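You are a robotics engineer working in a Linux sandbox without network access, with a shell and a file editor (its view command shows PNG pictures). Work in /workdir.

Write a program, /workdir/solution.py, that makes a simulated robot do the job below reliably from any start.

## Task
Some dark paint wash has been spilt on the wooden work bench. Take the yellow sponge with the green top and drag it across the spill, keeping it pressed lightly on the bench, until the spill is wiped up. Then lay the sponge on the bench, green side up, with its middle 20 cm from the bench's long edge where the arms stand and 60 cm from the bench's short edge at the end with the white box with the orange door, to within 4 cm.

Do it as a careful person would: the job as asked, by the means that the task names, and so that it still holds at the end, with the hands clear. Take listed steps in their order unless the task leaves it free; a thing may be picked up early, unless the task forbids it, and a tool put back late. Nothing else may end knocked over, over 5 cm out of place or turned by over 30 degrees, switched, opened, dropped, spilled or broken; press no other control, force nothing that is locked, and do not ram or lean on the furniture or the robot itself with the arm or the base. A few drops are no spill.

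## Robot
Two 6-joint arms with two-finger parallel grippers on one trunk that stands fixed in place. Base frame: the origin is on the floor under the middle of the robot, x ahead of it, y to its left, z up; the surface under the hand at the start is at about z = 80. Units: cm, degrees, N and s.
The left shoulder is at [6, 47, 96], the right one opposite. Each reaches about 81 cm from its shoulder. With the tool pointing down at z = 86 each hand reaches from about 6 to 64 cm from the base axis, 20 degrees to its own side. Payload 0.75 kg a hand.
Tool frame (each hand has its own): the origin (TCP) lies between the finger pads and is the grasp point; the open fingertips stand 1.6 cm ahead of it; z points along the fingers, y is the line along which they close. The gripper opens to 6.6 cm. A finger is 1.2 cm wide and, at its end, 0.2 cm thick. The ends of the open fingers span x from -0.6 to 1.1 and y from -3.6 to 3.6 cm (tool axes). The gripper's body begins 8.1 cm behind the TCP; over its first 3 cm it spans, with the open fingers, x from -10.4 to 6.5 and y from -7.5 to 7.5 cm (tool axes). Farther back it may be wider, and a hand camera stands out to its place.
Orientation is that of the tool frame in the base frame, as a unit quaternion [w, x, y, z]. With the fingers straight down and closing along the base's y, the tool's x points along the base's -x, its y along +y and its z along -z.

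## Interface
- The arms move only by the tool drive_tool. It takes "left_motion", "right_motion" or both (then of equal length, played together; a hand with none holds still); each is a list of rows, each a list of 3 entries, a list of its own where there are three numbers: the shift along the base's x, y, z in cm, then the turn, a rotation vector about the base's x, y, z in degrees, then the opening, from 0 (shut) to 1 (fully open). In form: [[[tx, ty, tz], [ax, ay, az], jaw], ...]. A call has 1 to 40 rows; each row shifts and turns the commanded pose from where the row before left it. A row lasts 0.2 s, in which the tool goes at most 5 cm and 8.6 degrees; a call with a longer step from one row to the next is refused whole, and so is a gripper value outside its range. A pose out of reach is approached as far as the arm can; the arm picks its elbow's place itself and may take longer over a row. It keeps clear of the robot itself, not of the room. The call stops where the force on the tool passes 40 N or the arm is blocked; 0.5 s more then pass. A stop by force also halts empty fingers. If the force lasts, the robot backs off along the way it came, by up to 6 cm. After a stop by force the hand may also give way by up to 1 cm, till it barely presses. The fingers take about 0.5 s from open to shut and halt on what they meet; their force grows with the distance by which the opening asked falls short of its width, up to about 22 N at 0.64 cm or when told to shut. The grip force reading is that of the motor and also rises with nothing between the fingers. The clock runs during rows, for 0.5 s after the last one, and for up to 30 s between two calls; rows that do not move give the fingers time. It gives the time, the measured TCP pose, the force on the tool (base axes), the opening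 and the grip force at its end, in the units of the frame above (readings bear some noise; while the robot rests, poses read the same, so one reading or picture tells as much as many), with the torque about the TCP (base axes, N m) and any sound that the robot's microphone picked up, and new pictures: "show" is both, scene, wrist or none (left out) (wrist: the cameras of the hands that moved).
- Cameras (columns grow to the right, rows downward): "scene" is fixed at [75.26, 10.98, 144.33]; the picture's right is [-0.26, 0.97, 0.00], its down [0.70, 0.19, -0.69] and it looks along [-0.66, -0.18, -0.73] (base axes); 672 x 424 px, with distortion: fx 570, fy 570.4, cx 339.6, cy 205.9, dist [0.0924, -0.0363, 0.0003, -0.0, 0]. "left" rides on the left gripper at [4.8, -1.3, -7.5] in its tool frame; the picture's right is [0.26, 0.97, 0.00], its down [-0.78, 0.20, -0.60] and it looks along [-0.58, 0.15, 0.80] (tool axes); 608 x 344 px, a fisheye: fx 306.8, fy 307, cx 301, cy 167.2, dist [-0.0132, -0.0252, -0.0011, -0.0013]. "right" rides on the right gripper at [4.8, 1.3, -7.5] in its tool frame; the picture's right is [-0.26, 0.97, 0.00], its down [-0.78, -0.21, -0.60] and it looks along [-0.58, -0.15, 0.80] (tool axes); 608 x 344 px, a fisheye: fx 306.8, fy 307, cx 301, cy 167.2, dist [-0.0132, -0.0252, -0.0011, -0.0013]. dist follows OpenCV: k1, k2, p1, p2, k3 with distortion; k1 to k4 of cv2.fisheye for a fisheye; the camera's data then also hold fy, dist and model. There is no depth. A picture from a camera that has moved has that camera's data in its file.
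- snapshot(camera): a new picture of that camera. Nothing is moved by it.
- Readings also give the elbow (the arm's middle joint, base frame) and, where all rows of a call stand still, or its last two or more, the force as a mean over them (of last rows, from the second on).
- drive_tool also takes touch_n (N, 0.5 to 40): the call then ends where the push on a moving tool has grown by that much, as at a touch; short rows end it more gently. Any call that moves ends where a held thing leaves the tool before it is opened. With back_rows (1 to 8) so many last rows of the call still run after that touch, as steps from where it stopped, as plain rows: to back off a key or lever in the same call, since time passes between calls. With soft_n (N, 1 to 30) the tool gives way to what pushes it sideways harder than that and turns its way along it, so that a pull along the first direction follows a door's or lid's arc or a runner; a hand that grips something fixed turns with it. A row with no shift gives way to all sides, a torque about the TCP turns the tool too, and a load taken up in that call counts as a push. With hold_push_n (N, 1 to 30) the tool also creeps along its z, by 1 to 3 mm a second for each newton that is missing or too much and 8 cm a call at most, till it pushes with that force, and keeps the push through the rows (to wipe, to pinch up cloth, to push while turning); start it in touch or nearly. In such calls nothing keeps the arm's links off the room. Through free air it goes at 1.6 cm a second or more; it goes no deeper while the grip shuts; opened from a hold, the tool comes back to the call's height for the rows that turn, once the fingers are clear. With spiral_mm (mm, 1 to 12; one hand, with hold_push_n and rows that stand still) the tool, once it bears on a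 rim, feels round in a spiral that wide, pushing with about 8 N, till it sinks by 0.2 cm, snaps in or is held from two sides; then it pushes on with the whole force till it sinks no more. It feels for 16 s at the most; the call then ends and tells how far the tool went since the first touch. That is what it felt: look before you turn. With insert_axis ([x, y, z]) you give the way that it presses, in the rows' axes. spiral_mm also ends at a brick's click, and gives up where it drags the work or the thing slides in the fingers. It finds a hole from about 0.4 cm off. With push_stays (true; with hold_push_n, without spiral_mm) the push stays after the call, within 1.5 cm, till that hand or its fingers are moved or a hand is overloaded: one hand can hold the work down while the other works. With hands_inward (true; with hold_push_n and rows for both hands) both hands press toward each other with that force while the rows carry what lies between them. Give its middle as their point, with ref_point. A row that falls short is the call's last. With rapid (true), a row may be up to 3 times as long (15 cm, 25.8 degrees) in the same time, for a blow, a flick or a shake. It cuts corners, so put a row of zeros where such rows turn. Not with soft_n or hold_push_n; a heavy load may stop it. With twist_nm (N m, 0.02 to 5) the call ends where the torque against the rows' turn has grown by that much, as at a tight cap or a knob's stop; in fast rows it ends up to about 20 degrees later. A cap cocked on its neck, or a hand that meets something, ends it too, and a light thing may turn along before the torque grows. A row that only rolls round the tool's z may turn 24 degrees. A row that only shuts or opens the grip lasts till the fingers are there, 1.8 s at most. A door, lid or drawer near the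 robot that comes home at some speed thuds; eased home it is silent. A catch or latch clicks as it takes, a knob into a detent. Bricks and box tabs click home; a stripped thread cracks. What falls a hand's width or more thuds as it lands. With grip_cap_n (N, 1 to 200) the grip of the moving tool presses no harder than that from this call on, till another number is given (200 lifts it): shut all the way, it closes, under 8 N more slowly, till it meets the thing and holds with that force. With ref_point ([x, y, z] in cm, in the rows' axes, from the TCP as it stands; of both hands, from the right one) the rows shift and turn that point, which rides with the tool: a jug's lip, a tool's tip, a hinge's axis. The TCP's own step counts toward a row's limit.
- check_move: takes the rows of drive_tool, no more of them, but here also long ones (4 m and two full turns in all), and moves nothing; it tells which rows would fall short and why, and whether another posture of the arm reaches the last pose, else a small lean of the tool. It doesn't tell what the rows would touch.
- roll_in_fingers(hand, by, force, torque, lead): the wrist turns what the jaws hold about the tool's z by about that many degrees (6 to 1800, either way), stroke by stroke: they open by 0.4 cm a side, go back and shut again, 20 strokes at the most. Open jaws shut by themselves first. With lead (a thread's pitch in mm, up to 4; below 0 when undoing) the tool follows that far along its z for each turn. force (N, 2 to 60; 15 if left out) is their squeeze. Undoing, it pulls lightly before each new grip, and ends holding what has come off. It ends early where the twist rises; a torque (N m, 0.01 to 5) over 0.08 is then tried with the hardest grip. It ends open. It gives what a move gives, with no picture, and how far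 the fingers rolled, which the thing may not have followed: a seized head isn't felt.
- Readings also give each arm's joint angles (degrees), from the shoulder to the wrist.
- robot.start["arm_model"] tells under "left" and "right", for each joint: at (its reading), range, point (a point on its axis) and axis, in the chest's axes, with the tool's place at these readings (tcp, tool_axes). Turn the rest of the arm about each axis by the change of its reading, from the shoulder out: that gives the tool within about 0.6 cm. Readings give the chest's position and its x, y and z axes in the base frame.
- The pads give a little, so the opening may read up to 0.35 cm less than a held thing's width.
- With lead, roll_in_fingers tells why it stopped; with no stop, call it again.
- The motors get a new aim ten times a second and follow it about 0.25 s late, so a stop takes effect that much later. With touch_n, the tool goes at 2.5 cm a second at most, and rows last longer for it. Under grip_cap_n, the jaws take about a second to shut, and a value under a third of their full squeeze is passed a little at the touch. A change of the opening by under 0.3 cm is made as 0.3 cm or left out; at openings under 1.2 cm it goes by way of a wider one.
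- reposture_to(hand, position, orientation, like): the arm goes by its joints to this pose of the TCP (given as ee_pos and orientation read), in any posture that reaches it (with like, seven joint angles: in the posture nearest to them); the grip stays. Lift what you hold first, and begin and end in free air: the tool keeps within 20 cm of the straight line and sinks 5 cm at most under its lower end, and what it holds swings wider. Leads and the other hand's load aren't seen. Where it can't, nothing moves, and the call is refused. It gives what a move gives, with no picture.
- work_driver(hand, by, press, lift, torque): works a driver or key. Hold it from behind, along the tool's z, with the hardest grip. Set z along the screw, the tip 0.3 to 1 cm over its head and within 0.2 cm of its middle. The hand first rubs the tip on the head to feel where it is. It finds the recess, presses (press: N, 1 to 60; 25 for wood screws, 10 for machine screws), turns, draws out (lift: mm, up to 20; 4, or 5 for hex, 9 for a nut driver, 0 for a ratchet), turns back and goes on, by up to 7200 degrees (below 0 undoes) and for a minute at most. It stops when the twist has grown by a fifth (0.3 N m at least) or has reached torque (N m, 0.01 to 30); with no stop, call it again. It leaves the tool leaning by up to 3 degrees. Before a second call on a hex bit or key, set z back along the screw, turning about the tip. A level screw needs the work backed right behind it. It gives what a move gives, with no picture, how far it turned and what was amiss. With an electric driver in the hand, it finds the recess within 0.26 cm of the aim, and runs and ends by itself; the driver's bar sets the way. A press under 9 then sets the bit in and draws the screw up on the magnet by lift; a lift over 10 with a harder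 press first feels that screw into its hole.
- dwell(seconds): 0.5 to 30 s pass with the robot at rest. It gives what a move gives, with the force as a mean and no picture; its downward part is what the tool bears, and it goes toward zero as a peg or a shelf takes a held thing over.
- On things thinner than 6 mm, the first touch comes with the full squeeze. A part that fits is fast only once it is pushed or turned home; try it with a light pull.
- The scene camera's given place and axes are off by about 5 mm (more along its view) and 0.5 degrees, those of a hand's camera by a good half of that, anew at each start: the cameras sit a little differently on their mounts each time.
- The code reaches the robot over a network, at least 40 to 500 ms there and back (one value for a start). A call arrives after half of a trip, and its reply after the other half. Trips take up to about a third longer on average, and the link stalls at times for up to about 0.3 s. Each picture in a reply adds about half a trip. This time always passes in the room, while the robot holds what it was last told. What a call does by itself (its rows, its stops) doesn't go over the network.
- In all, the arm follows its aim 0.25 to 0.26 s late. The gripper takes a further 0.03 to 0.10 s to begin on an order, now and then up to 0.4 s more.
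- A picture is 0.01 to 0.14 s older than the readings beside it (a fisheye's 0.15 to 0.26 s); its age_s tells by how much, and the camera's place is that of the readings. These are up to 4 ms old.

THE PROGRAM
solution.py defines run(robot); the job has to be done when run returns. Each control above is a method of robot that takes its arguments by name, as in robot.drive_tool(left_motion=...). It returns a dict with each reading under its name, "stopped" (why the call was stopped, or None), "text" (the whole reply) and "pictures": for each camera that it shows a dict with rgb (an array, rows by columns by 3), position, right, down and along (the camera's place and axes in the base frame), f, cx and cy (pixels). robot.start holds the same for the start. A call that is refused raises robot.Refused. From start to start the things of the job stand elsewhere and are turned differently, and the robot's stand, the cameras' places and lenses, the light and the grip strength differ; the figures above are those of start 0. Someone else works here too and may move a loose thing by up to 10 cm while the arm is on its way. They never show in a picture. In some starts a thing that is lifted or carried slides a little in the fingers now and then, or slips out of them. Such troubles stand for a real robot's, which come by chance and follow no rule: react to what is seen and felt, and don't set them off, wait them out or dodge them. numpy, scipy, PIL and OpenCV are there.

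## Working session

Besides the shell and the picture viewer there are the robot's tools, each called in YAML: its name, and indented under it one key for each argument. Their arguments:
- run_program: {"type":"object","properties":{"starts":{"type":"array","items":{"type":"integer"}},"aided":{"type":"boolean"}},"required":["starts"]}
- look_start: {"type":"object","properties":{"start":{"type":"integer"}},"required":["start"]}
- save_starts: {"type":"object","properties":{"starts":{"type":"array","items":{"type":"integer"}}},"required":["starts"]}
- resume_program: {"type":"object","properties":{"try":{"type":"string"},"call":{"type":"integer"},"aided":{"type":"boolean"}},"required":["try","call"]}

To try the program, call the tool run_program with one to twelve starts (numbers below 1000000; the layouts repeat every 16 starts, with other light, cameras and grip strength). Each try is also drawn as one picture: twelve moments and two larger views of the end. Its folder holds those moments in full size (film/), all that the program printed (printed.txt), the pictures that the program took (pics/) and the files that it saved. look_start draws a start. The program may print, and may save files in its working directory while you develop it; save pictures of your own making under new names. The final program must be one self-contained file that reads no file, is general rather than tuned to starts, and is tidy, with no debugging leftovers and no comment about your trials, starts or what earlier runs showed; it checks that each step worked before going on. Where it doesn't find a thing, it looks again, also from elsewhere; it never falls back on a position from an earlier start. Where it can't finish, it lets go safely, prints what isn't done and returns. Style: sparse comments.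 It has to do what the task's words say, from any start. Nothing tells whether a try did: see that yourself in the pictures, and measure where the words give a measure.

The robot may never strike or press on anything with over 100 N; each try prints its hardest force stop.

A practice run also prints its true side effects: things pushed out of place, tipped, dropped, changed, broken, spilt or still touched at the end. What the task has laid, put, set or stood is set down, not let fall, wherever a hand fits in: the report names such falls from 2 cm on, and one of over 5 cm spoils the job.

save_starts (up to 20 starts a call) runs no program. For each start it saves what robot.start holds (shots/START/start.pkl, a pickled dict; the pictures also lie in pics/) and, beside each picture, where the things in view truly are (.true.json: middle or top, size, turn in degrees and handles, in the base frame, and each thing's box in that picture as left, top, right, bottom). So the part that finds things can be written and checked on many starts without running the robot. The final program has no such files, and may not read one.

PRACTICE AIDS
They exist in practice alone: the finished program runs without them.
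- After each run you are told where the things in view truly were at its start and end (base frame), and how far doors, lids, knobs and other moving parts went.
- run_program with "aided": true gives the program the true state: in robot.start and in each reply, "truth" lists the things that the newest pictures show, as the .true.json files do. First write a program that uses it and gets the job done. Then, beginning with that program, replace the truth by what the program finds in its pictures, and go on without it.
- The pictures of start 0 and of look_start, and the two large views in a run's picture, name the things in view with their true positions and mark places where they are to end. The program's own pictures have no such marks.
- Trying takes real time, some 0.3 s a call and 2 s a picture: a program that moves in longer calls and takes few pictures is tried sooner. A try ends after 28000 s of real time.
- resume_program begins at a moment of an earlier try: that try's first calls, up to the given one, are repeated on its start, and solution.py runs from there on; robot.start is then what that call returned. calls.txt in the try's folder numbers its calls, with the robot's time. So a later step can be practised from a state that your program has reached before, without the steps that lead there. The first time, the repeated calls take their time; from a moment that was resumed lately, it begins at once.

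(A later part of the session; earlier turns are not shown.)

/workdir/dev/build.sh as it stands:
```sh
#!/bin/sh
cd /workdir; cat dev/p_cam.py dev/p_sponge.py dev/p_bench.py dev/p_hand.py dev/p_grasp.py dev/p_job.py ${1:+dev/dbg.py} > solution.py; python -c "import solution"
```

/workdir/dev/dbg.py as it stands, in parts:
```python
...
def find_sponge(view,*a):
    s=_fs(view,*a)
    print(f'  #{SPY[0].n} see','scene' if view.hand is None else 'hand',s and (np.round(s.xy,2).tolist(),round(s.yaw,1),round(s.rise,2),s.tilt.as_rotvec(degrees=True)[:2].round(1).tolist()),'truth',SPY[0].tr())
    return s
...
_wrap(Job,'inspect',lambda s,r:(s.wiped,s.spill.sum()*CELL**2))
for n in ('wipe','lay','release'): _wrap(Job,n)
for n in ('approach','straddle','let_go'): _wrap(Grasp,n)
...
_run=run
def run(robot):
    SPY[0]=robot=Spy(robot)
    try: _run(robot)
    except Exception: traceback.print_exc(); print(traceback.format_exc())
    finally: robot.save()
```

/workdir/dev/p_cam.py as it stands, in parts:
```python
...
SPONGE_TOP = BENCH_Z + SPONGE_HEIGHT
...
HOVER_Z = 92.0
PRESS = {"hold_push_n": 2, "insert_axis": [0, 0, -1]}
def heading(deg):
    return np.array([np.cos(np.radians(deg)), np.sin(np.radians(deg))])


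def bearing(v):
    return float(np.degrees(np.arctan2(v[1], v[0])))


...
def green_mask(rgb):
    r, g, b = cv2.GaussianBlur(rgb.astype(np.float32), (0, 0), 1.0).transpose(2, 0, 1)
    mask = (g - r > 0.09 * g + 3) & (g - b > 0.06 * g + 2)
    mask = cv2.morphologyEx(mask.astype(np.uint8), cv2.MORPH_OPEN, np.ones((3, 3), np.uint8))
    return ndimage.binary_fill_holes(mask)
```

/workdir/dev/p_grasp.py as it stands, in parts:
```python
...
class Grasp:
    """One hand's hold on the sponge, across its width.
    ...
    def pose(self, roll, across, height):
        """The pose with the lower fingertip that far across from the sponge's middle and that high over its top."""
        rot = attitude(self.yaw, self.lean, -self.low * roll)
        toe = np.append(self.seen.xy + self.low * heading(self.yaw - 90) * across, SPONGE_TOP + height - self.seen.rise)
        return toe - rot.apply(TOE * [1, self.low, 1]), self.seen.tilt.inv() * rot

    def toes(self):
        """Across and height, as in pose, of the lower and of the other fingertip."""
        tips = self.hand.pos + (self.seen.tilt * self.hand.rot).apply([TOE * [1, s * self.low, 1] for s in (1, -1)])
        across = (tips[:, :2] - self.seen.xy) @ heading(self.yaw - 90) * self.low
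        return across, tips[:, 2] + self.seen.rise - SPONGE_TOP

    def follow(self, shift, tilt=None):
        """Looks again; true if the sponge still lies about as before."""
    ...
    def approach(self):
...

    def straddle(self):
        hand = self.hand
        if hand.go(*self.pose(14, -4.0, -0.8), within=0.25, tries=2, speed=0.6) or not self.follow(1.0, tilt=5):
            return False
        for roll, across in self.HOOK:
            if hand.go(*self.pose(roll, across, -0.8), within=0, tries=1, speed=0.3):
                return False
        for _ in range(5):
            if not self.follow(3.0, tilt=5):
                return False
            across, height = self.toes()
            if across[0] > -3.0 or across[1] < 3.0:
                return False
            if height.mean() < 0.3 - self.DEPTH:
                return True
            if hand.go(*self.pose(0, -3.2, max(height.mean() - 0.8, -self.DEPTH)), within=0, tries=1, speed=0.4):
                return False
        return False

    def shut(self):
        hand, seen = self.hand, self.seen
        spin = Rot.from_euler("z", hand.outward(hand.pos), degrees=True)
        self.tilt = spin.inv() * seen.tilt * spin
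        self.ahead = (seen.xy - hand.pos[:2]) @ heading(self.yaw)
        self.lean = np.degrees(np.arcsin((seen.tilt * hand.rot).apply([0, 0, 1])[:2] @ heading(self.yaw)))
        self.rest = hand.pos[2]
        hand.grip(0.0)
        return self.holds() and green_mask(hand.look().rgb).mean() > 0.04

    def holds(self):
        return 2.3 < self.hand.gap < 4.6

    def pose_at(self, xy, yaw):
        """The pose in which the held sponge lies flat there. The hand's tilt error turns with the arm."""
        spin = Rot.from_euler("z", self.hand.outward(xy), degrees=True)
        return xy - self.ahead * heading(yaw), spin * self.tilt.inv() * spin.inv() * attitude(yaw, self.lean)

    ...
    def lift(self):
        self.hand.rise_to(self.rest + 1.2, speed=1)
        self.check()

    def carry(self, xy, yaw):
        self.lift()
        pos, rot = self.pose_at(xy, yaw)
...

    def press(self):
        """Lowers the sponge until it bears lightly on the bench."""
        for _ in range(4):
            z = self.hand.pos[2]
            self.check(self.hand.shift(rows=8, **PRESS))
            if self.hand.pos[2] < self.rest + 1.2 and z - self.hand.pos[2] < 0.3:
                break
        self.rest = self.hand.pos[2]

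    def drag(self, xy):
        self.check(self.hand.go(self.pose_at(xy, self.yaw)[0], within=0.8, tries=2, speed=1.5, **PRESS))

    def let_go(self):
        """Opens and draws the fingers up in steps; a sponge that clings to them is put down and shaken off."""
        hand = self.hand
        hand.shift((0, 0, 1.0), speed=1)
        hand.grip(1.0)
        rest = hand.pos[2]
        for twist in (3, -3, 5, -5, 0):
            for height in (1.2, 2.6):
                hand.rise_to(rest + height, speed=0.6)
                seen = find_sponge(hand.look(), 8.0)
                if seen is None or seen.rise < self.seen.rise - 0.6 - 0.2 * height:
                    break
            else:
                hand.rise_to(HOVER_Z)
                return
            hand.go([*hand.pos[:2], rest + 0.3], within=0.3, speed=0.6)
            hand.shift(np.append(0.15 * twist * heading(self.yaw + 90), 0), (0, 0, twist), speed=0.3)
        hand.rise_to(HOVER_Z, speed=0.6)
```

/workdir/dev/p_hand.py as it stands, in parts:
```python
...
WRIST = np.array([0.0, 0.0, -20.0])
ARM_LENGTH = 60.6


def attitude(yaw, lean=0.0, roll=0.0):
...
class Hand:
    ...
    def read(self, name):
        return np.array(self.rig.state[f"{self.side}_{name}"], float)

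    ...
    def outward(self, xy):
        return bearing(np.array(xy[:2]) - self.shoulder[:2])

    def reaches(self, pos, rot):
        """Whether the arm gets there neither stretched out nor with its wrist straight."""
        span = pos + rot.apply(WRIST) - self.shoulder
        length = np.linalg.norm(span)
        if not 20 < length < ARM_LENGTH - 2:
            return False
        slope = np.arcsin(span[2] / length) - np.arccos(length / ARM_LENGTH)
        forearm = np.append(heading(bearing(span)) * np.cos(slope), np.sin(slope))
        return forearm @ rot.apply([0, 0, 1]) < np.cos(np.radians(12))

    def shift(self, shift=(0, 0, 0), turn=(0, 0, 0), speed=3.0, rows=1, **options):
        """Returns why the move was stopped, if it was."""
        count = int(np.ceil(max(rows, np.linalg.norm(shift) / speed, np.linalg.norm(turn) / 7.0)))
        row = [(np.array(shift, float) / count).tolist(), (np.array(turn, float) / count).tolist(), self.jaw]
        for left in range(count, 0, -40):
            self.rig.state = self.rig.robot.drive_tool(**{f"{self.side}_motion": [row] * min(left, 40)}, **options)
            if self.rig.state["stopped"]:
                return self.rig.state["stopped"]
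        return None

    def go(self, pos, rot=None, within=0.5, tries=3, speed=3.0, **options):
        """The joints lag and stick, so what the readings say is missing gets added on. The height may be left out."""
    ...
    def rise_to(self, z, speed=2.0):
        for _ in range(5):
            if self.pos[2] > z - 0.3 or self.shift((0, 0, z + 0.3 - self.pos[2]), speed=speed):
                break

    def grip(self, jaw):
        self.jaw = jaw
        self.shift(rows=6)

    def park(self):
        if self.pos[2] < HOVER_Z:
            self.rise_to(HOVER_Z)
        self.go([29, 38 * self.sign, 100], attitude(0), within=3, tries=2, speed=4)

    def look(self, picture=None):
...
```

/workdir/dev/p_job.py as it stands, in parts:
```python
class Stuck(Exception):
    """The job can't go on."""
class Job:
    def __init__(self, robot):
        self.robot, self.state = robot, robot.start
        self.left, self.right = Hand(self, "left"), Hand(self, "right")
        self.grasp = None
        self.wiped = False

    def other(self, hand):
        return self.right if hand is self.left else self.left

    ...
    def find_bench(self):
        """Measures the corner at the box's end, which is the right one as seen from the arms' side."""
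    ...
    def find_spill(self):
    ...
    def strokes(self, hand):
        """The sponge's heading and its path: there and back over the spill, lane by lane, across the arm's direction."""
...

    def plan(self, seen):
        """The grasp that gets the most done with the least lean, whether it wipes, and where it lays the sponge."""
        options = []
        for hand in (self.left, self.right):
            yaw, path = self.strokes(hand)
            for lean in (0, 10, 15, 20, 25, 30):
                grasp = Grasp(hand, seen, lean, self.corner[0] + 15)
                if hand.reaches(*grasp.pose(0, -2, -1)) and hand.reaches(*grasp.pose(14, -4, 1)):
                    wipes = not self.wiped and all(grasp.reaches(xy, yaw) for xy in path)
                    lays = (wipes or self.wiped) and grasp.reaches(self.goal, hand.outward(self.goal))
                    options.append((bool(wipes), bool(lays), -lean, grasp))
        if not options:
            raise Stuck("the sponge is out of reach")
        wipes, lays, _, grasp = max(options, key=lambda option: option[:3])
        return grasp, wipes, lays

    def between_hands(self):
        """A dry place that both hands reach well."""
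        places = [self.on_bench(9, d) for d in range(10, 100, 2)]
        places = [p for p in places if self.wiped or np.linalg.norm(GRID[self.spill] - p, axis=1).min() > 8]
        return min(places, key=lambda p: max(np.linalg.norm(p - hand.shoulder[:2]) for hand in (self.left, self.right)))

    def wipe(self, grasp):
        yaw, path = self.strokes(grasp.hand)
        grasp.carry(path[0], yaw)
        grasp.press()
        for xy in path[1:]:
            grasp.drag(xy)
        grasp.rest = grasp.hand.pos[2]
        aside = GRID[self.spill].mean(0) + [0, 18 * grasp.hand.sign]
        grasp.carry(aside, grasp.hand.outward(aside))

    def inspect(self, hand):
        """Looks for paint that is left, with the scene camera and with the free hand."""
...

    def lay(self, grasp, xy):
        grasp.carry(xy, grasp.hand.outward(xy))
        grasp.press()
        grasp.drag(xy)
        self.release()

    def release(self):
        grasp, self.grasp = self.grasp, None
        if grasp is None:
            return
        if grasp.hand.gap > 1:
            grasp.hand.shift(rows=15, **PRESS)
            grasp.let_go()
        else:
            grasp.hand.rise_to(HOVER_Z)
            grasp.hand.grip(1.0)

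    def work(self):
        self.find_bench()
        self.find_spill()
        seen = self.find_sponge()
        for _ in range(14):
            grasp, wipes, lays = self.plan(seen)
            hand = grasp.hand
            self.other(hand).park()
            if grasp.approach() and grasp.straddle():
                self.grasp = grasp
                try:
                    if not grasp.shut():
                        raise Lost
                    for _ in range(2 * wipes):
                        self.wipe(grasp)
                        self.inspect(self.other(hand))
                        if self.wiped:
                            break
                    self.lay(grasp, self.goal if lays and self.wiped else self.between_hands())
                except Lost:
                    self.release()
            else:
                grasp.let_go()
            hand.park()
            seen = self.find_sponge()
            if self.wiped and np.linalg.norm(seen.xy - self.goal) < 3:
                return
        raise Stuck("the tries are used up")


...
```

```bash
cd /workdir; python - <<'E'
import pickle
log=pickle.load(open('runs/010_start0/log.pkl','rb'))
print(log[108][1]); print(log[108][2]['text']); print(log[108][2].keys())
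E
cut -c1-175 runs/010_start0/printed.txt | head -135
```

```text
{'right_motion': [[[-0.9949999999999998, -3.66, 0.6166666666666671], [-0.7281133226479328, 1.0472862860004513, -4.697827054344882], 1.0], [[-0.9949999999999998, -3.66, 0.6166666666666671], [-0.7281133226479328, 1.0472862860004513, -4.697827054344882], 1.0], [[-0.9949999999999998, -3.66, 0.6166666666666671], [-0.7281133226479328, 1.0472862860004513, -4.697827054344882], 1.0], [[-0.9949999999999998, -3.66, 0.6166666666666671], [-0.7281133226479328, 1.0472862860004513, -4.697827054344882], 1.0], [[-0.9949999999999998, -3.66, 0.6166666666666671], [-0.7281133226479328, 1.0472862860004513, -4.697827054344882], 1.0], [[-0.9949999999999998, -3.66, 0.6166666666666671], [-0.7281133226479328, 1.0472862860004513, -4.697827054344882], 1.0], [[-0.9949999999999998, -3.66, 0.6166666666666671], [-0.7281133226479328, 1.0472862860004513, -4.697827054344882], 1.0], [[-0.9949999999999998, -3.66, 0.6166666666666671], [-0.7281133226479328, 1.0472862860004513, -4.697827054344882], 1.0], [[-0.9949999999999998, -3.66, 0.6166666666666671], [-0.7281133226479328, 1.0472862860004513, -4.697827054344882], 1.0], [[-0.9949999999999998, -3.66, 0.6166666666666671], [-0.7281133226479328, 1.0472862860004513, -4.697827054344882], 1.0], [[-0.9949999999999998, -3.66, 0.6166666666666671], [-0.7281133226479328, 1.0472862860004513, -4.697827054344882], 1.0], [[-0.9949999999999998, -3.66, 0.6166666666666671], [-0.7281133226479328, 1.0472862860004513, -4.697827054344882], 1.0]]}
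time_s: 138.2
left_ee_pos: [28.9, 37.65, 100.05]
left_orientation: [0.001, 0.003, 1.0, 0.003]
left_force: [4.4, -1.9, -1.8]
left_wrist_torque: [0.0, -0.09, 0.06]
left_finger_gap: 6.61
left_gripper_force: 0.0
left_joint angles: [22.5, -19.9, 0.0, 121.9, -0.3, 78.0, 22.2]
left_elbow: [1.79, 48.79, 126.18]
right_ee_pos: [40.71, 5.54, 90.52]
right_orientation: [0.086, -0.466, 0.878, 0.063]
right_force: [14.3, 19.4, -0.9]
right_wrist_torque: [-0.18, 0.26, 0.07]
right_finger_gap: 6.58
right_gripper_force: 0.2
right_joint angles: [56.0, 61.2, 0.0, 19.6, 1.7, 87.1, 0.2]
right_elbow: [22.29, -22.79, 105.2]
right hand out of reach, approached as far as the arm can: row 1 (row 1: joint 3 at its end (1 is at the shoulder); short by 3.1 cm and 4.0 degrees)
right joints allow a turn about the tool's z of: [170.0, -170.0]
chest position: [0.01, -0.01, 96.0]
chest axes: [[1.0, 0.0, 0.0], [0.0, 1.0, 0.0], [0.0, 0.0, 1.0]]
dict_keys(['stopped', 'text', 'time_s', 'left_ee_pos', 'left_orientation', 'left_force', 'left_wrist_torque', 'left_finger_gap', 'left_gripper_force', 'left_joint angles', 'left_elbow', 'right_ee_pos', 'right_orientation', 'right_force', 'right_wrist_torque', 'right_finger_gap', 'right_gripper_force', 'right_joint angles', 'right_elbow', 'right hand out of reach, approached as far as the arm can', "right joints allow a turn about the tool's z of", 'chest position', 'chest axes', 'truth', 'pictures'])
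> find_bench at #0
  edge 0 (array([20.52, -7.75]), -0.1, 96.75)
  edge 90 None
  edge 90 (array([ 35.25, -51.36]), 95.7, 18.75)
    #1 2s l  d [-3.9  24.8  -5.68] p [ 28.72  37.88 100.54] [ 0.  -0.5 -0.2] F [10.6, -4.4, 5.3] g 6.61 0.1 
    #2 5s r  d [ -3.79 -37.35  -8.54] p [ 29.65 -49.18  96.2 ] [-0.1 -0.5  1.1] F [12.5, -1.2, 2.8] g 6.61 0.2 
  edge 90 (array([ 46.  , -53.49]), 90.9, 39.75)
    #4 6s r  d [-0.13 -2.54 -6.2 ] p [ 29.59 -51.77  90.75] [-0.2  1.3  0.1] F [2.1, 0.0, 6.9] g 6.61 0.0 
  edge 90 (array([ 46.23, -54.2 ]), 90.5, 34.25)
    #6 8s r  d [0.   0.   1.55] p [ 29.   -51.84  91.06] [-0.2 -0.5  0.5] F [-0.9, 1.5, -9.6] g 6.61 0.1 
    #7 8s r  d [0.   0.   1.24] p [ 28.97 -51.83  92.3 ] [-0.2 -0.5  0.5] F [-0.3, 0.5, -9.7] g 6.61 0.0 
    #8 10s r  d [ 0.03 13.83  7.7 ] p [ 28.92 -38.49 100.57] [ 0.3  1.1 -0.5] F [-8.8, -3.9, -6.4] g 6.61 0.1 
  edge 0 (array([20.56, -7.75]), -0.0, 96.75)
< find_bench (array([ 20.54, -54.33]), array([40.56,  5.66]))
> find_spill at #9
< find_spill (array([ 38.6 , -12.66]), np.float64(53.1875))
  #11 see scene ([39.31, 4.76], 41.6, -0.07, [0.0, -0.1]) truth ([39.5, 5.1, 81.6], 42.0, 0)
> plan at #11
< plan ('right', 'lean', 15, 'low', -1, 'yaw', 42, (True, True))
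> approach at #11
    #12 15s r  d [10.49 43.38 -7.67] p [39.56  5.01 92.66] [41.3 14.2 -0.4] F [-16.7, -27.2, -6.1] g 6.61 0.0 
  #13 see hand ([39.4, 5.05], 44.3, -0.32, [-1.1, -1.9]) truth ([39.5, 5.1, 81.6], 42.0, 0)
  follow True toes [-3.53  3.12] [7.59 7.3 ] dyaw 3.1
    #14 16s r  d [ 1.06 -0.97 -3.69] p [40.55  4.02 86.71] [43.3 12.6 15.4] F [20.1, 25.4, -1.1] g 6.61 0.1 
    #15 18s r  d [0.07 0.02 2.26] p [40.7   4.08 88.67] [44.1 14.1 16.3] F [10.7, 14.8, -4.0] g 6.61 0.1 
  #16 see hand ([39.64, 4.94], 43.5, -0.74, [-2.2, -1.4]) truth ([39.5, 5.1, 81.6], 42.0, 0)
  follow True toes [-4.19  2.28] [2.29 3.87] dyaw -0.5
    #17 19s r  d [ 0.01 -0.03 -1.27] p [40.67  3.96 87.54] [44.1 15.6 16.7] F [19.6, 24.2, -2.2] g 6.61 0.0 
  #18 see hand ([39.64, 4.88], 43.2, -0.67, [-2.4, -1.0]) truth ([39.5, 5.1, 81.6], 42.0, 0)
  follow True toes [-4.19  2.27] [1.2  2.85] dyaw -0.6
< approach True
> straddle at #18
    #19 20s r  d [-0.1   0.17 -2.02] p [40.7   4.1  86.44] [43.5 16.8 16.5] F [16.6, 18.1, -0.1] g 6.61 0.1 
    #20 22s r  d [-0.13  0.03 -0.92] p [40.68  4.17 86.3 ] [43.5 17.1 16.7] F [-0.1, 0.1, 0.3] g 6.61 0.0 
  #21 see hand ([39.59, 4.75], 43.3, -0.6, [-2.5, -1.7]) truth ([39.5, 5.1, 81.6], 42.0, 0)
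  follow True toes [-4.    2.47] [0.05 1.64] dyaw -0.1
    #22 23s r  d [-0.71  0.42 -0.85] p [40.14  4.47 86.02] [43.9 15.7 16.8] F [-17.2, -21.8, -0.5] g 6.61 0.0 
    #23 25s r  d [-0.61  0.58 -0.62] p [39.35  5.1  85.48] [43.3 15.5 16. ] F [-15.5, -21.7, 1.2] g 6.61 0.0 
    #24 26s r  d [-0.13  0.29 -0.28] p [39.21  5.37 85.26] [43.3 15.5 12.2] F [-15.8, -22.8, -0.9] g 6.61 0.1 
    #25 27s r  d [-0.3   0.34 -0.28] p [38.88  5.73 85.01] [43.5 15.8  8.1] F [-15.3, -23.8, -0.1] g 6.61 0.0 
    #26 28s r  d [-0.2   0.23 -0.25] p [38.74  6.   84.7 ] [43.4 15.2  3.9] F [-15.4, -25.8, -1.2] g 6.61 0.0 
  #27 see hand ([38.65, 6.0], 42.8, -0.41, [-1.2, -1.5]) truth ([38.6, 6.2, 81.6], 41.0, 0)
  follow True toes [-3.33  3.33] [-0.73 -0.49] dyaw -0.6
    #28 29s r  d [-0.05  0.21 -0.8 ] p [38.68  6.18 83.79] [42.8 14.8  1.8] F [-15.7, -26.1, 0.0] g 6.61 0.1 
  #29 see hand ([38.6, 6.08], 42.9, -0.27, [-0.9, -1.7]) truth ([38.6, 6.3, 81.6], 41.0, 0)
  follow True toes [-3.32  3.34] [-1.38 -1.38] dyaw 0.1
    #30 31s r  d [-0.05  0.11 -0.52] p [38.57  6.24 83.4 ] [42.9 14.4  1.5] F [-12.6, -23.7, 1.4] g 6.61 0.1 
  #31 see hand ([38.5, 6.15], 43.0, -0.39, [-1.4, -2.0]) truth ([38.5, 6.3, 81.6], 41.0, 0)
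  follow True toes [-3.34  3.32] [-1.84 -1.94] dyaw 0.1
< straddle True
> shut at #31
    #32 33s r  d [0. 0. 0.] p [38.64  6.44 83.55] [42.8 14.6  1.7] F [-15.0, -25.1, -0.2] g 3.42 19.3 
< shut (np.True_, 'ahead -0.12 lean 14.9 rest 83.40')
> wipe at #33
    #34 34s r  d [0.   0.   1.35] p [38.6   6.38 84.33] [42.7 13.9  1.6] F [-14.8, -25.7, -2.1] g 3.36 18.7 
    #35 37s r  d [ -6.91 -14.89   0.  ] p [31.43 -8.57 83.68] [46.5 13.8  2.5] F [9.8, 14.4, -4.4] g 5.07 21.7 
> release at #35
    #36 41s rP d [0. 0. 0.] p [31.61 -8.33 83.75] [46.7 15.4  2.7] F [2.1, 3.4, 7.4] g 3.36 18.1 
> let_go at #36
    #37 42s r  d [0. 0. 1.] p [31.58 -8.41 83.79] [47.1 15.   2.6] F [1.0, 2.4, -2.8] g 3.36 18.9 
    #38 44s r  d [0. 0. 0.] p [31.57 -8.42 83.78] [47.1 15.   2.6] F [0.9, 2.5, 0.6] g 6.58 0.1 
    #39 45s r  d [0.  0.  1.5] p [31.23 -8.94 84.15] [46.8 13.3  2.4] F [-1.8, -1.9, -8.7] g 6.58 0.0 
    #40 46s r  d [0.   0.   1.13] p [31.24 -8.93 85.35] [46.6 13.4  2.4] F [-0.9, -0.8, -9.3] g 6.58 0.1 
  #41 see hand ([31.47, -8.52], 47.9, -0.35, [-1.2, -1.2]) truth ([31.5, -8.4, 81.6], 47.0, 0)
    #42 48s r  d [0.   0.   1.33] p [31.29 -8.88 86.6 ] [46.5 13.4  2.4] F [-0.7, -2.4, -9.7] g 6.58 0.1 
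  #43 see hand ([31.45, -8.53], 48.1, -0.37, [-1.5, -1.6]) truth ([31.5, -8.4, 81.6], 47.0, 0)
    #44 49s r  d [0.  0.  5.7] p [31.45 -8.66 92.33] [46.5 13.4  2.4] F [-0.4, -1.7, -9.0] g 6.58 0.0 
< let_go None
< release None
    #45 52s r  d [ -2.45 -29.34   7.67] p [ 29.46 -37.17 101.71] [0.5 1.9 0.2] F [11.3, 5.0, 2.5] g 6.58 0.1 
  #46 see scene ([31.23, -8.79], 47.2, -0.06, [0.1, -0.1]) truth ([31.5, -8.4, 81.6], 47.0, 0)
> plan at #46
< plan ('right', 'lean', 15, 'low', -1, 'yaw', 47, (True, True))
> approach at #46
    #47 55s r  d [ 1.86 28.53 -8.81] p [30.95 -9.73 93.12] [46.6 14.5  0.3] F [-7.3, -11.8, -0.8] g 6.58 0.0 
    #48 56s r  d [ 0.37  1.09 -0.22] p [31.28 -8.49 92.72] [47.4 14.9 -0.1] F [-6.6, -12.8, -0.8] g 6.58 0.0 
  #49 see hand ([31.27, -8.39], 48.4, -0.27, [-1.1, -1.6]) truth ([31.5, -8.4, 81.6], 47.0, 0)
  follow True toes [-3.46  3.2 ] [7.67 7.43] dyaw 1.0
    #50 57s r  d [ 1.28 -0.83 -3.79] p [32.6  -8.73 89.25] [48.8 16.  15.7] F [2.6, 2.5, 6.2] g 6.58 0.0 
    #51 58s r  d [-0.04 -0.59 -0.32] p [32.75 -9.25 89.06] [48.  15.1 16.4] F [0.3, 1.9, 4.3] g 6.58 0.1 
  #52 see hand ([31.71, -8.48], 47.8, -0.59, [-2.2, -0.9]) truth ([31.5, -8.4, 81.6], 47.0, 0)
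  follow True toes [-4.09  2.36] [2.81 4.45] dyaw 0.1
    #53 59s r  d [ 0.1  -0.04 -1.82] p [32.73 -9.38 87.15] [48.3 15.6 16.1] F [2.4, 3.0, 5.5] g 6.58 0.1 
  #54 see hand ([31.78, -8.52], 47.6, -0.51, [-2.6, -1.0]) truth ([31.5, -8.4, 81.6], 47.0, 0)
  follow True toes [-4.12  2.35] [1.   2.57] dyaw -0.3
< approach True
> straddle at #54
    #55 61s r  d [ 0.03  0.19 -1.78] p [32.92 -9.23 85.4 ] [47.8 16.2 16.3] F [3.3, 2.7, 6.8] g 6.58 0.1 
  #56 see hand ([31.85, -8.53], 47.4, -0.52, [-2.8, -1.2]) truth ([31.5, -8.4, 81.6], 47.0, 0)
  follow True toes [-4.1   2.37] [-0.76  0.8 ] dyaw -0.1
    #57 62s r  d [-0.68  0.56 -0.02] p [32.2  -8.9  85.15] [47.7 16.1 16.9] F [4.9, 4.9, 4.1] g 6.58 0.0 
    #58 64s r  d [-0.43  0.67  0.18] p [31.51 -8.44 85.01] [47.7 15.9 15.8] F [-3.7, -5.0, 2.6] g 6.58 0.1 
    #59 65s r  d [-0.08  0.52  0.12] p [31.34 -8.1  84.93] [47.6 15.9 11.5] F [-5.2, -10.2, 0.2] g 6.58 0.0 
    #60 66s r  d [-0.24  0.48 -0.02] p [31.05 -7.71 84.99] [47.5 16.4  7.9] F [-6.2, -10.5, 1.0] g 6.58 0.0 
    #61 67s r  d [-0.19  0.31 -0.31] p [31.04 -7.22 85.01] [47.2 17.   3.9] F [-7.7, -13.1, -0.3] g 6.58 0.0 
  #62 see hand ([30.62, -7.46], 48.1, -0.4, [-1.1, -1.1]) truth ([30.6, -7.2, 81.6], 47.0, 0)
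  follow True toes [-3.4   3.25] [-0.43 -0.15] dyaw 0.9
    #63 68s r  d [-0.4  -0.03 -0.8 ] p [30.6  -7.27 84.25] [48.5 14.9  1.5] F [-7.7, -14.1, 1.8] g 6.58 0.1 
  #64 see hand ([30.44, -7.38], 48.1, -0.34, [-1.1, -1.3]) truth ([30.5, -7.2, 81.6], 47.0, 0)
  follow True toes [-3.38  3.28] [-0.98 -1.  ] dyaw -0.4
    #65 70s r  d [-0.14  0.1  -0.8 ] p [30.49 -7.19 83.41] [48.  14.5  1.5] F [-4.7, -8.6, 3.1] g 6.58 0.1 
  #66 see hand ([30.39, -7.31], 48.1, -0.33, [-0.9, -1.0]) truth ([30.4, -7.1, 81.6], 47.0, 0)
  follow True toes [-3.32  3.34] [-1.83 -1.82] dyaw 0.1
< straddle True
> shut at #66
    #67 72s r  d [0. 0. 0.] p [30.63 -7.07 83.48] [48.  15.1  1.3] F [-3.2, -7.0, 2.8] g 3.36 19.2 
< shut (np.True_, 'ahead -0.16 lean 14.5 rest 83.41')
> wipe at #68
    #69 74s r  d [0.   0.   1.43] p [30.49 -7.31 83.6 ] [47.9 13.8  1. ] F [-0.9, -2.6, -6.0] g 3.33 19.5 
    #70 75s r  d [0.   0.   1.31] p [30.37 -7.52 84.27] [47.7 12.9  0.8] F [-1.5, -1.4, -9.6] g 3.33 18.6 
    #71 76s r  d [0.   0.   0.64] p [30.36 -7.54 84.89] [47.7 12.8  0.9] F [-0.6, -2.1, -9.9] g 3.33 19.5 
    #72 76s r  d [ 1.36 -0.94  0.  ] p [31.78 -7.86 85.43] [46.8 15.   1.7] F [9.8, 15.5, -4.1] g 3.33 19.3 
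    #73 79s rP d [0. 0. 0.] p [31.9  -7.72 85.28] [47.1 16.3  1.8] F [2.8, 6.9, 2.5] g 3.33 19.0 
    #74 81s rP d [0. 0. 0.] p [31.96 -7.62 84.79] [47.  17.1  2. ] F [0.7, 4.1, 5.0] g 3.33 19.2 
    #75 83s rP d [0. 0. 0.] p [31.99 -7.56 83.68] [47.2 17.1  2. ] F [1.1, 2.9, 9.2] g 3.33 19.4 
    #76 86s rP d [0. 0. 0.] p [31.99 -7.56 83.67] [47.2 17.1  2. ] F [0.7, 2.3, 8.0] g 3.33 19.2 
    #77 88s rP d [  9.6  -10.29   0.  ] p [ 41.36 -17.61  83.26] [46.9 17.3  2.3] F [-4.3, 1.2, 6.2] g 3.36 19.7 
    #78 91s rP d [-9.64  9.13  0.  ] p [32.32 -9.34 83.03] [46.6 17.4  1.9] F [-5.2, -12.9, 6.2] g 3.36 19.0 
    #79 91s rP d [-0.6   0.86  0.  ] p [31.71 -8.53 83.  ] [46.8 17.2  1.8] F [-4.5, -15.3, 6.4] g 3.36 20.2 
    #80 92s rP d [2.   2.15 0.  ] p [33.05 -6.09 82.95] [47.1 17.2  1.9] F [-10.6, -15.2, 8.0] g 3.33 18.7 
    #81 95s rP d [10.53 -9.65  0.  ] p [ 43.26 -15.04  82.82] [47.5 17.5  2.3] F [-15.7, -6.9, 6.4] g 3.36 19.2 
    #82 98s rP d [-9.55  8.66  0.  ] p [34.81 -7.54 82.64] [46.6 17.   1.7] F [-2.9, -10.3, 6.4] g 3.36 19.2 
    #83 99s rP d [-1.1   1.16  0.  ] p [33.64 -6.28 82.61] [46.7 17.3  1.7] F [-6.0, -14.9, 6.7] g 3.36 19.1 
    #84 100s r  d [0.  0.  1.5] p [33.29 -6.37 82.72] [46.5 16.   1.8] F [1.4, -0.7, -4.0] g 3.33 18.9 
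    #85 101s r  d [0.   0.   1.39] p [32.97 -6.58 83.18] [46.8 14.5  1.5] F [-0.7, -3.1, -10.7] g 3.33 19.2 
    #86 102s r  d [0.   0.   0.93] p [33.01 -6.53 84.08] [46.8 14.5  1.5] F [-0.7, -1.3, -8.7] g 3.75 4.2 
    #87 105s r  d [  5.74 -24.06   0.  ] p [ 38.86 -29.86  85.44] [27.  15.9  1.8] F [12.0, 6.7, -3.9] g 3.36 17.7 
    #88 106s r  d [-0.11 -0.73  0.  ] p [ 38.72 -30.54  85.52] [26.5 15.2  1.8] F [11.1, 6.4, -6.9] g 3.36 18.0 
< wipe None
> inspect at #88
    #90 109s l  d [  0.6  -37.59  -1.63] p [29.36  0.74 98.7 ] [-60.8  -0.3  -0.3] F [-10.9, 21.5, -7.9] g 6.61 0.1 
    #92 112s l  d [-0.36 37.26  1.3 ] p [ 29.17  37.35 100.05] [-0.7  0.3  0.3] F [11.5, -5.2, 1.0] g 6.61 0.0 
< inspect (True, np.float64(53.1875))
> lay at #92
    #93 114s r  d [ 0.73 12.76  0.  ] p [ 39.28 -18.13  85.9 ] [26.2 15.6  1.5] F [-10.0, -10.2, 0.1] g 3.36 18.1 
```

View /workdir/runs/010_start0/film.png

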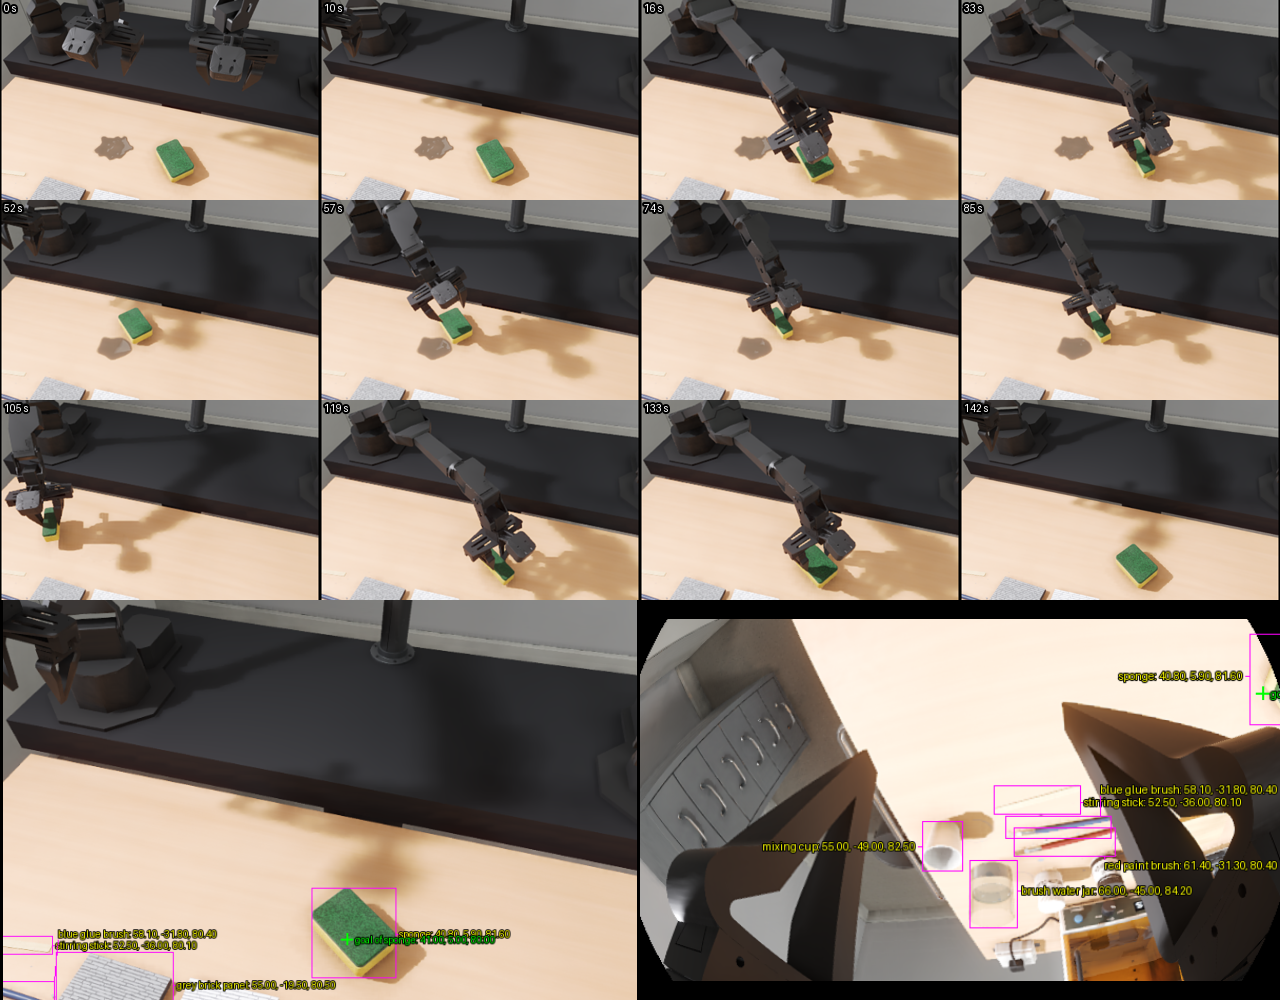

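```bash
cd /workdir; python - <<'E'
def sub(f,a,b):
    s=open(f).read(); assert s.count(a)==1,(f,a,s.count(a)); open(f,'w').write(s.replace(a,b))
def between(f,a,b,new):
    s=open(f).read(); i=s.index(a); j=s.index(b,i); open(f,'w').write(s[:i]+new+s[j:])
between('dev/p_hand.py','    def reaches(','    def shift(','''    def stretch(self, pos, rot):
        """Distance from shoulder to wrist in that pose; infinite if the arm would be folded up or its wrist straight."""
        span = pos + rot.apply(WRIST) - self.shoulder
        length = np.linalg.norm(span)
        slope = np.arcsin(span[2] / length) - np.arccos(min(length / ARM_LENGTH, 1))
        forearm = np.append(heading(bearing(span)) * np.cos(slope), np.sin(slope))
        return length if length > 20 and forearm @ rot.apply([0, 0, 1]) < np.cos(np.radians(12)) else np.inf

''')
sub('dev/p_hand.py','ARM_LENGTH = 60.6\n','ARM_LENGTH = 60.6\nEASY_STRETCH, MOST_STRETCH = 54.0, 58.3\n')
between('dev/p_grasp.py','    def straddle(','        for roll, across in self.HOOK','''    def straddle(self):
        hand = self.hand
        for _ in range(4):
            if hand.go(*self.pose(14, -4.0, -0.8), within=0, tries=1, speed=0.6) or not self.follow(1.0, tilt=5):
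                return False
            if self.toes()[1][0] < -0.45:
                break
        else:
            return False
''')
between('dev/p_grasp.py','    def reaches(','    def drag(','''    def stretch(self, xy, yaw):
        pos, rot = self.pose_at(xy, yaw)
        return self.hand.stretch(np.append(pos, SPONGE_TOP + 2), rot)

    def check(self, stopped=None):
        if not (stopped or self.holds()):
            self.hand.grip(0.0)
        if stopped or not self.holds():
            raise Lost

    def carry(self, xy, yaw):
        hand = self.hand
        if hand.pos[2] < self.rest + 0.9:
            hand.rise_to(self.rest + 1.2, speed=1)
            # Lifting leaves the command well above the hand, which would float up to it on the way.
            self.check(hand.shift((0, 0, -0.8)))
        pos, rot = self.pose_at(xy, yaw)
        if np.linalg.norm(pos - hand.pos[:2]) > 8 and abs(yaw - self.yaw) > 20:
            self.check(hand.go(0.65 * hand.pos[:2] + 0.35 * pos, tries=1, speed=2))
        self.check(hand.go(pos, rot, within=0.7, speed=2))
        self.yaw = yaw

    def press(self):
        """Lowers the sponge until it bears lightly on the bench; true if it still sits deep between the fingers."""
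        for rows in (20, 10, 10, 10):
            z = self.hand.pos[2]
            self.check(self.hand.shift(rows=rows, **PRESS))
            if rows < 20 and z - self.hand.pos[2] < 0.3:
                break
        return self.hand.pos[2] < self.rest + 1.2

''')
between('dev/p_job.py','    def plan(','    def between_hands','''    def plan(self, seen):
        """The grasp that gets the most done with the arm most at ease, whether it wipes, and whether it lays."""
        options = []
        for hand in (self.left, self.right):
            yaw, path = self.strokes(hand)
            for lean in (0, 10, 15, 20, 25, 30):
                grasp = Grasp(hand, seen, lean, self.corner[0] + 15)
                taking = max(hand.stretch(*grasp.pose(*stage)) for stage in ((0, -2, -2), (0, -3, 4), (14, -4, 0)))
                wiping = max(grasp.stretch(xy, yaw) for xy in path)
                laying = grasp.stretch(self.goal, hand.outward(self.goal))
                wipes = self.must_wipe and wiping < MOST_STRETCH
                lays = (wipes or not self.must_wipe) and laying < MOST_STRETCH
                strain = max(EASY_STRETCH, taking, wiping if wipes else 0, laying if lays else 0) + lean / 20
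                if taking < MOST_STRETCH:
                    options.append((bool(wipes), bool(lays), -strain, grasp))
        if not options:
            raise Stuck("the sponge is out of reach")
        wipes, lays, _, grasp = max(options, key=lambda option: option[:3])
        return grasp, wipes, lays

''')
sub('dev/p_job.py',"        self.wiped = False\n","        self.wiped, self.wipes = False, 0\n\n    @property\n    def must_wipe(self):\n        return not self.wiped and self.wipes < 4\n")
sub('dev/p_job.py',"        grasp.press()\n        for xy in path[1:]:","        if not grasp.press():\n            raise Lost\n        for xy in path[1:]:")
sub('dev/p_job.py',"        grasp.rest = grasp.hand.pos[2]\n","        self.wipes += 1\n        grasp.rest = grasp.hand.pos[2]\n")
between('dev/p_job.py','    def work(','def run(','''    def use(self, grasp, wipes, lays):
        """Takes the sponge that the fingers hover over, and gets as far as this one hold allows."""
        if not grasp.straddle():
            grasp.let_go()
            return
        self.grasp = grasp
        try:
            grasp.shut()
            if wipes:
                self.wipe(grasp)
                self.inspect(self.other(grasp.hand))
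            self.lay(grasp, self.goal if lays and not self.must_wipe else self.between_hands())
        except Lost:
            pass
        self.release()

    def work(self):
        self.find_bench()
        self.find_spill()
        seen = self.find_sponge()
        for _ in range(16):
            grasp, wipes, lays = self.plan(seen)
            hand = grasp.hand
            self.other(hand).park()
            if grasp.approach():
                self.use(grasp, wipes, lays)
                seen = None
            else:
                hand.rise_to(HOVER_Z)
                seen = find_sponge(hand.look())
            if seen is None:
                hand.park()
                seen = self.find_sponge()
            self.laid = not self.must_wipe and np.linalg.norm(seen.xy - self.goal) < 3
            if self.laid:
                return
        raise Stuck("the tries are used up")


''')
s=open('dev/p_job.py').read()
s=s[:s.index('def run(')]+'''def run(robot):
    job = Job(robot)
    try:
        job.work()
    except (Stuck, robot.Refused) as trouble:
        print(f"Stopped: {trouble}.")
        job.release()
    job.left.park()
    job.right.park()
    print("The spill is wiped up." if job.wiped else "Not done: the spill isn't wiped up.")
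    print("The sponge lies at its place." if job.laid else "Not done: the sponge isn't laid at its place.")
'''
s=s.replace("        self.wiped, self.wipes = False, 0\n","        self.wiped, self.laid, self.wipes = False, False, 0\n")
s=s.replace("        grasp.drag(xy)\n        self.release()\n","        grasp.drag(xy)\n")
s=s.replace("            grasp.hand.shift(rows=15, **PRESS)\n            grasp.let_go()","            grasp.set_down()\n            grasp.let_go()")
open('dev/p_job.py','w').write(s)
sub('dev/p_grasp.py',"        return self.holds() and green_mask(hand.look().rgb).mean() > 0.04\n","        self.check()\n        if green_mask(hand.look().rgb).mean() < 0.04:\n            raise Lost\n")
between('dev/p_grasp.py','    def press(','    def let_go(','''    def set_down(self):
        """Lowers the sponge until it bears lightly on the bench."""
        for rows in (15, 10, 10, 10, 10):
            z = self.hand.pos[2]
            if self.hand.shift(rows=rows, **PRESS) or (rows < 15 and z - self.hand.pos[2] < 0.3):
                break

    def drag(self, xy):
        self.check(self.hand.go(self.pose_at(xy, self.yaw)[0], within=0.8, tries=2, speed=1.5, **PRESS))

''')
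sub('dev/p_job.py',"        if not grasp.press():\n            raise Lost\n","        grasp.set_down()\n        if grasp.hand.pos[2] > grasp.rest + 1.2:\n            raise Lost\n")
between('dev/p_job.py','    def lay(','    def release(','')
sub('dev/p_job.py',"            self.lay(grasp, self.goal if lays and not self.must_wipe else self.between_hands())\n","            place = self.goal if lays and not self.must_wipe else self.between_hands()\n            grasp.carry(place, grasp.hand.outward(place))\n")
sub('dev/dbg.py',"('wipe','lay','release')","('wipe','release')")
E
sh dev/build.sh dbg
cat > dev/summ.py <<'E'
import sys,re,glob,pickle,numpy as np
for d in sorted(sum([glob.glob(f'/workdir/runs/{a}*') for a in sys.argv[1:]],[])):
    t=open(d+'/printed.txt').read()
    ev=[]
    for l in t.split('\n'):
        if l.startswith('< plan'): m=re.findall(r"'(\w+)', 'lean', (\d+).*\((\w+), (\w+)\)",l)[0]; ev.append(f'{m[0][0].upper()}{m[1]}{m[2][0]}{m[3][0]}')
        elif l.startswith('< approach False'): ev.append('appr-x')
        elif l.startswith('< straddle False'): ev.append('STRAD-X')
        elif l.startswith('> wipe'): ev.append('wipe')
        elif l.startswith('< inspect'): ev.append('clean' if 'True' in l else 'DIRTY')
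        elif l.startswith('> let_go'): ev.append('rel')
        elif 'STOP' in l: ev.append('STOP['+l.split('STOP')[1][18:70]+']')
        elif 'Traceback' in l or 'Not done' in l or 'Stopped' in l: ev.append(l)
        elif 'see' in l and 'None truth' in l: ev.append('none')
    g=re.findall(r'< find_bench.*',t)
    print(d.split('/')[-1],' '.join(ev),'|',g and re.sub(r'array|[()]| +','',g[0][13:]))
E
```

```text
(no output)
```

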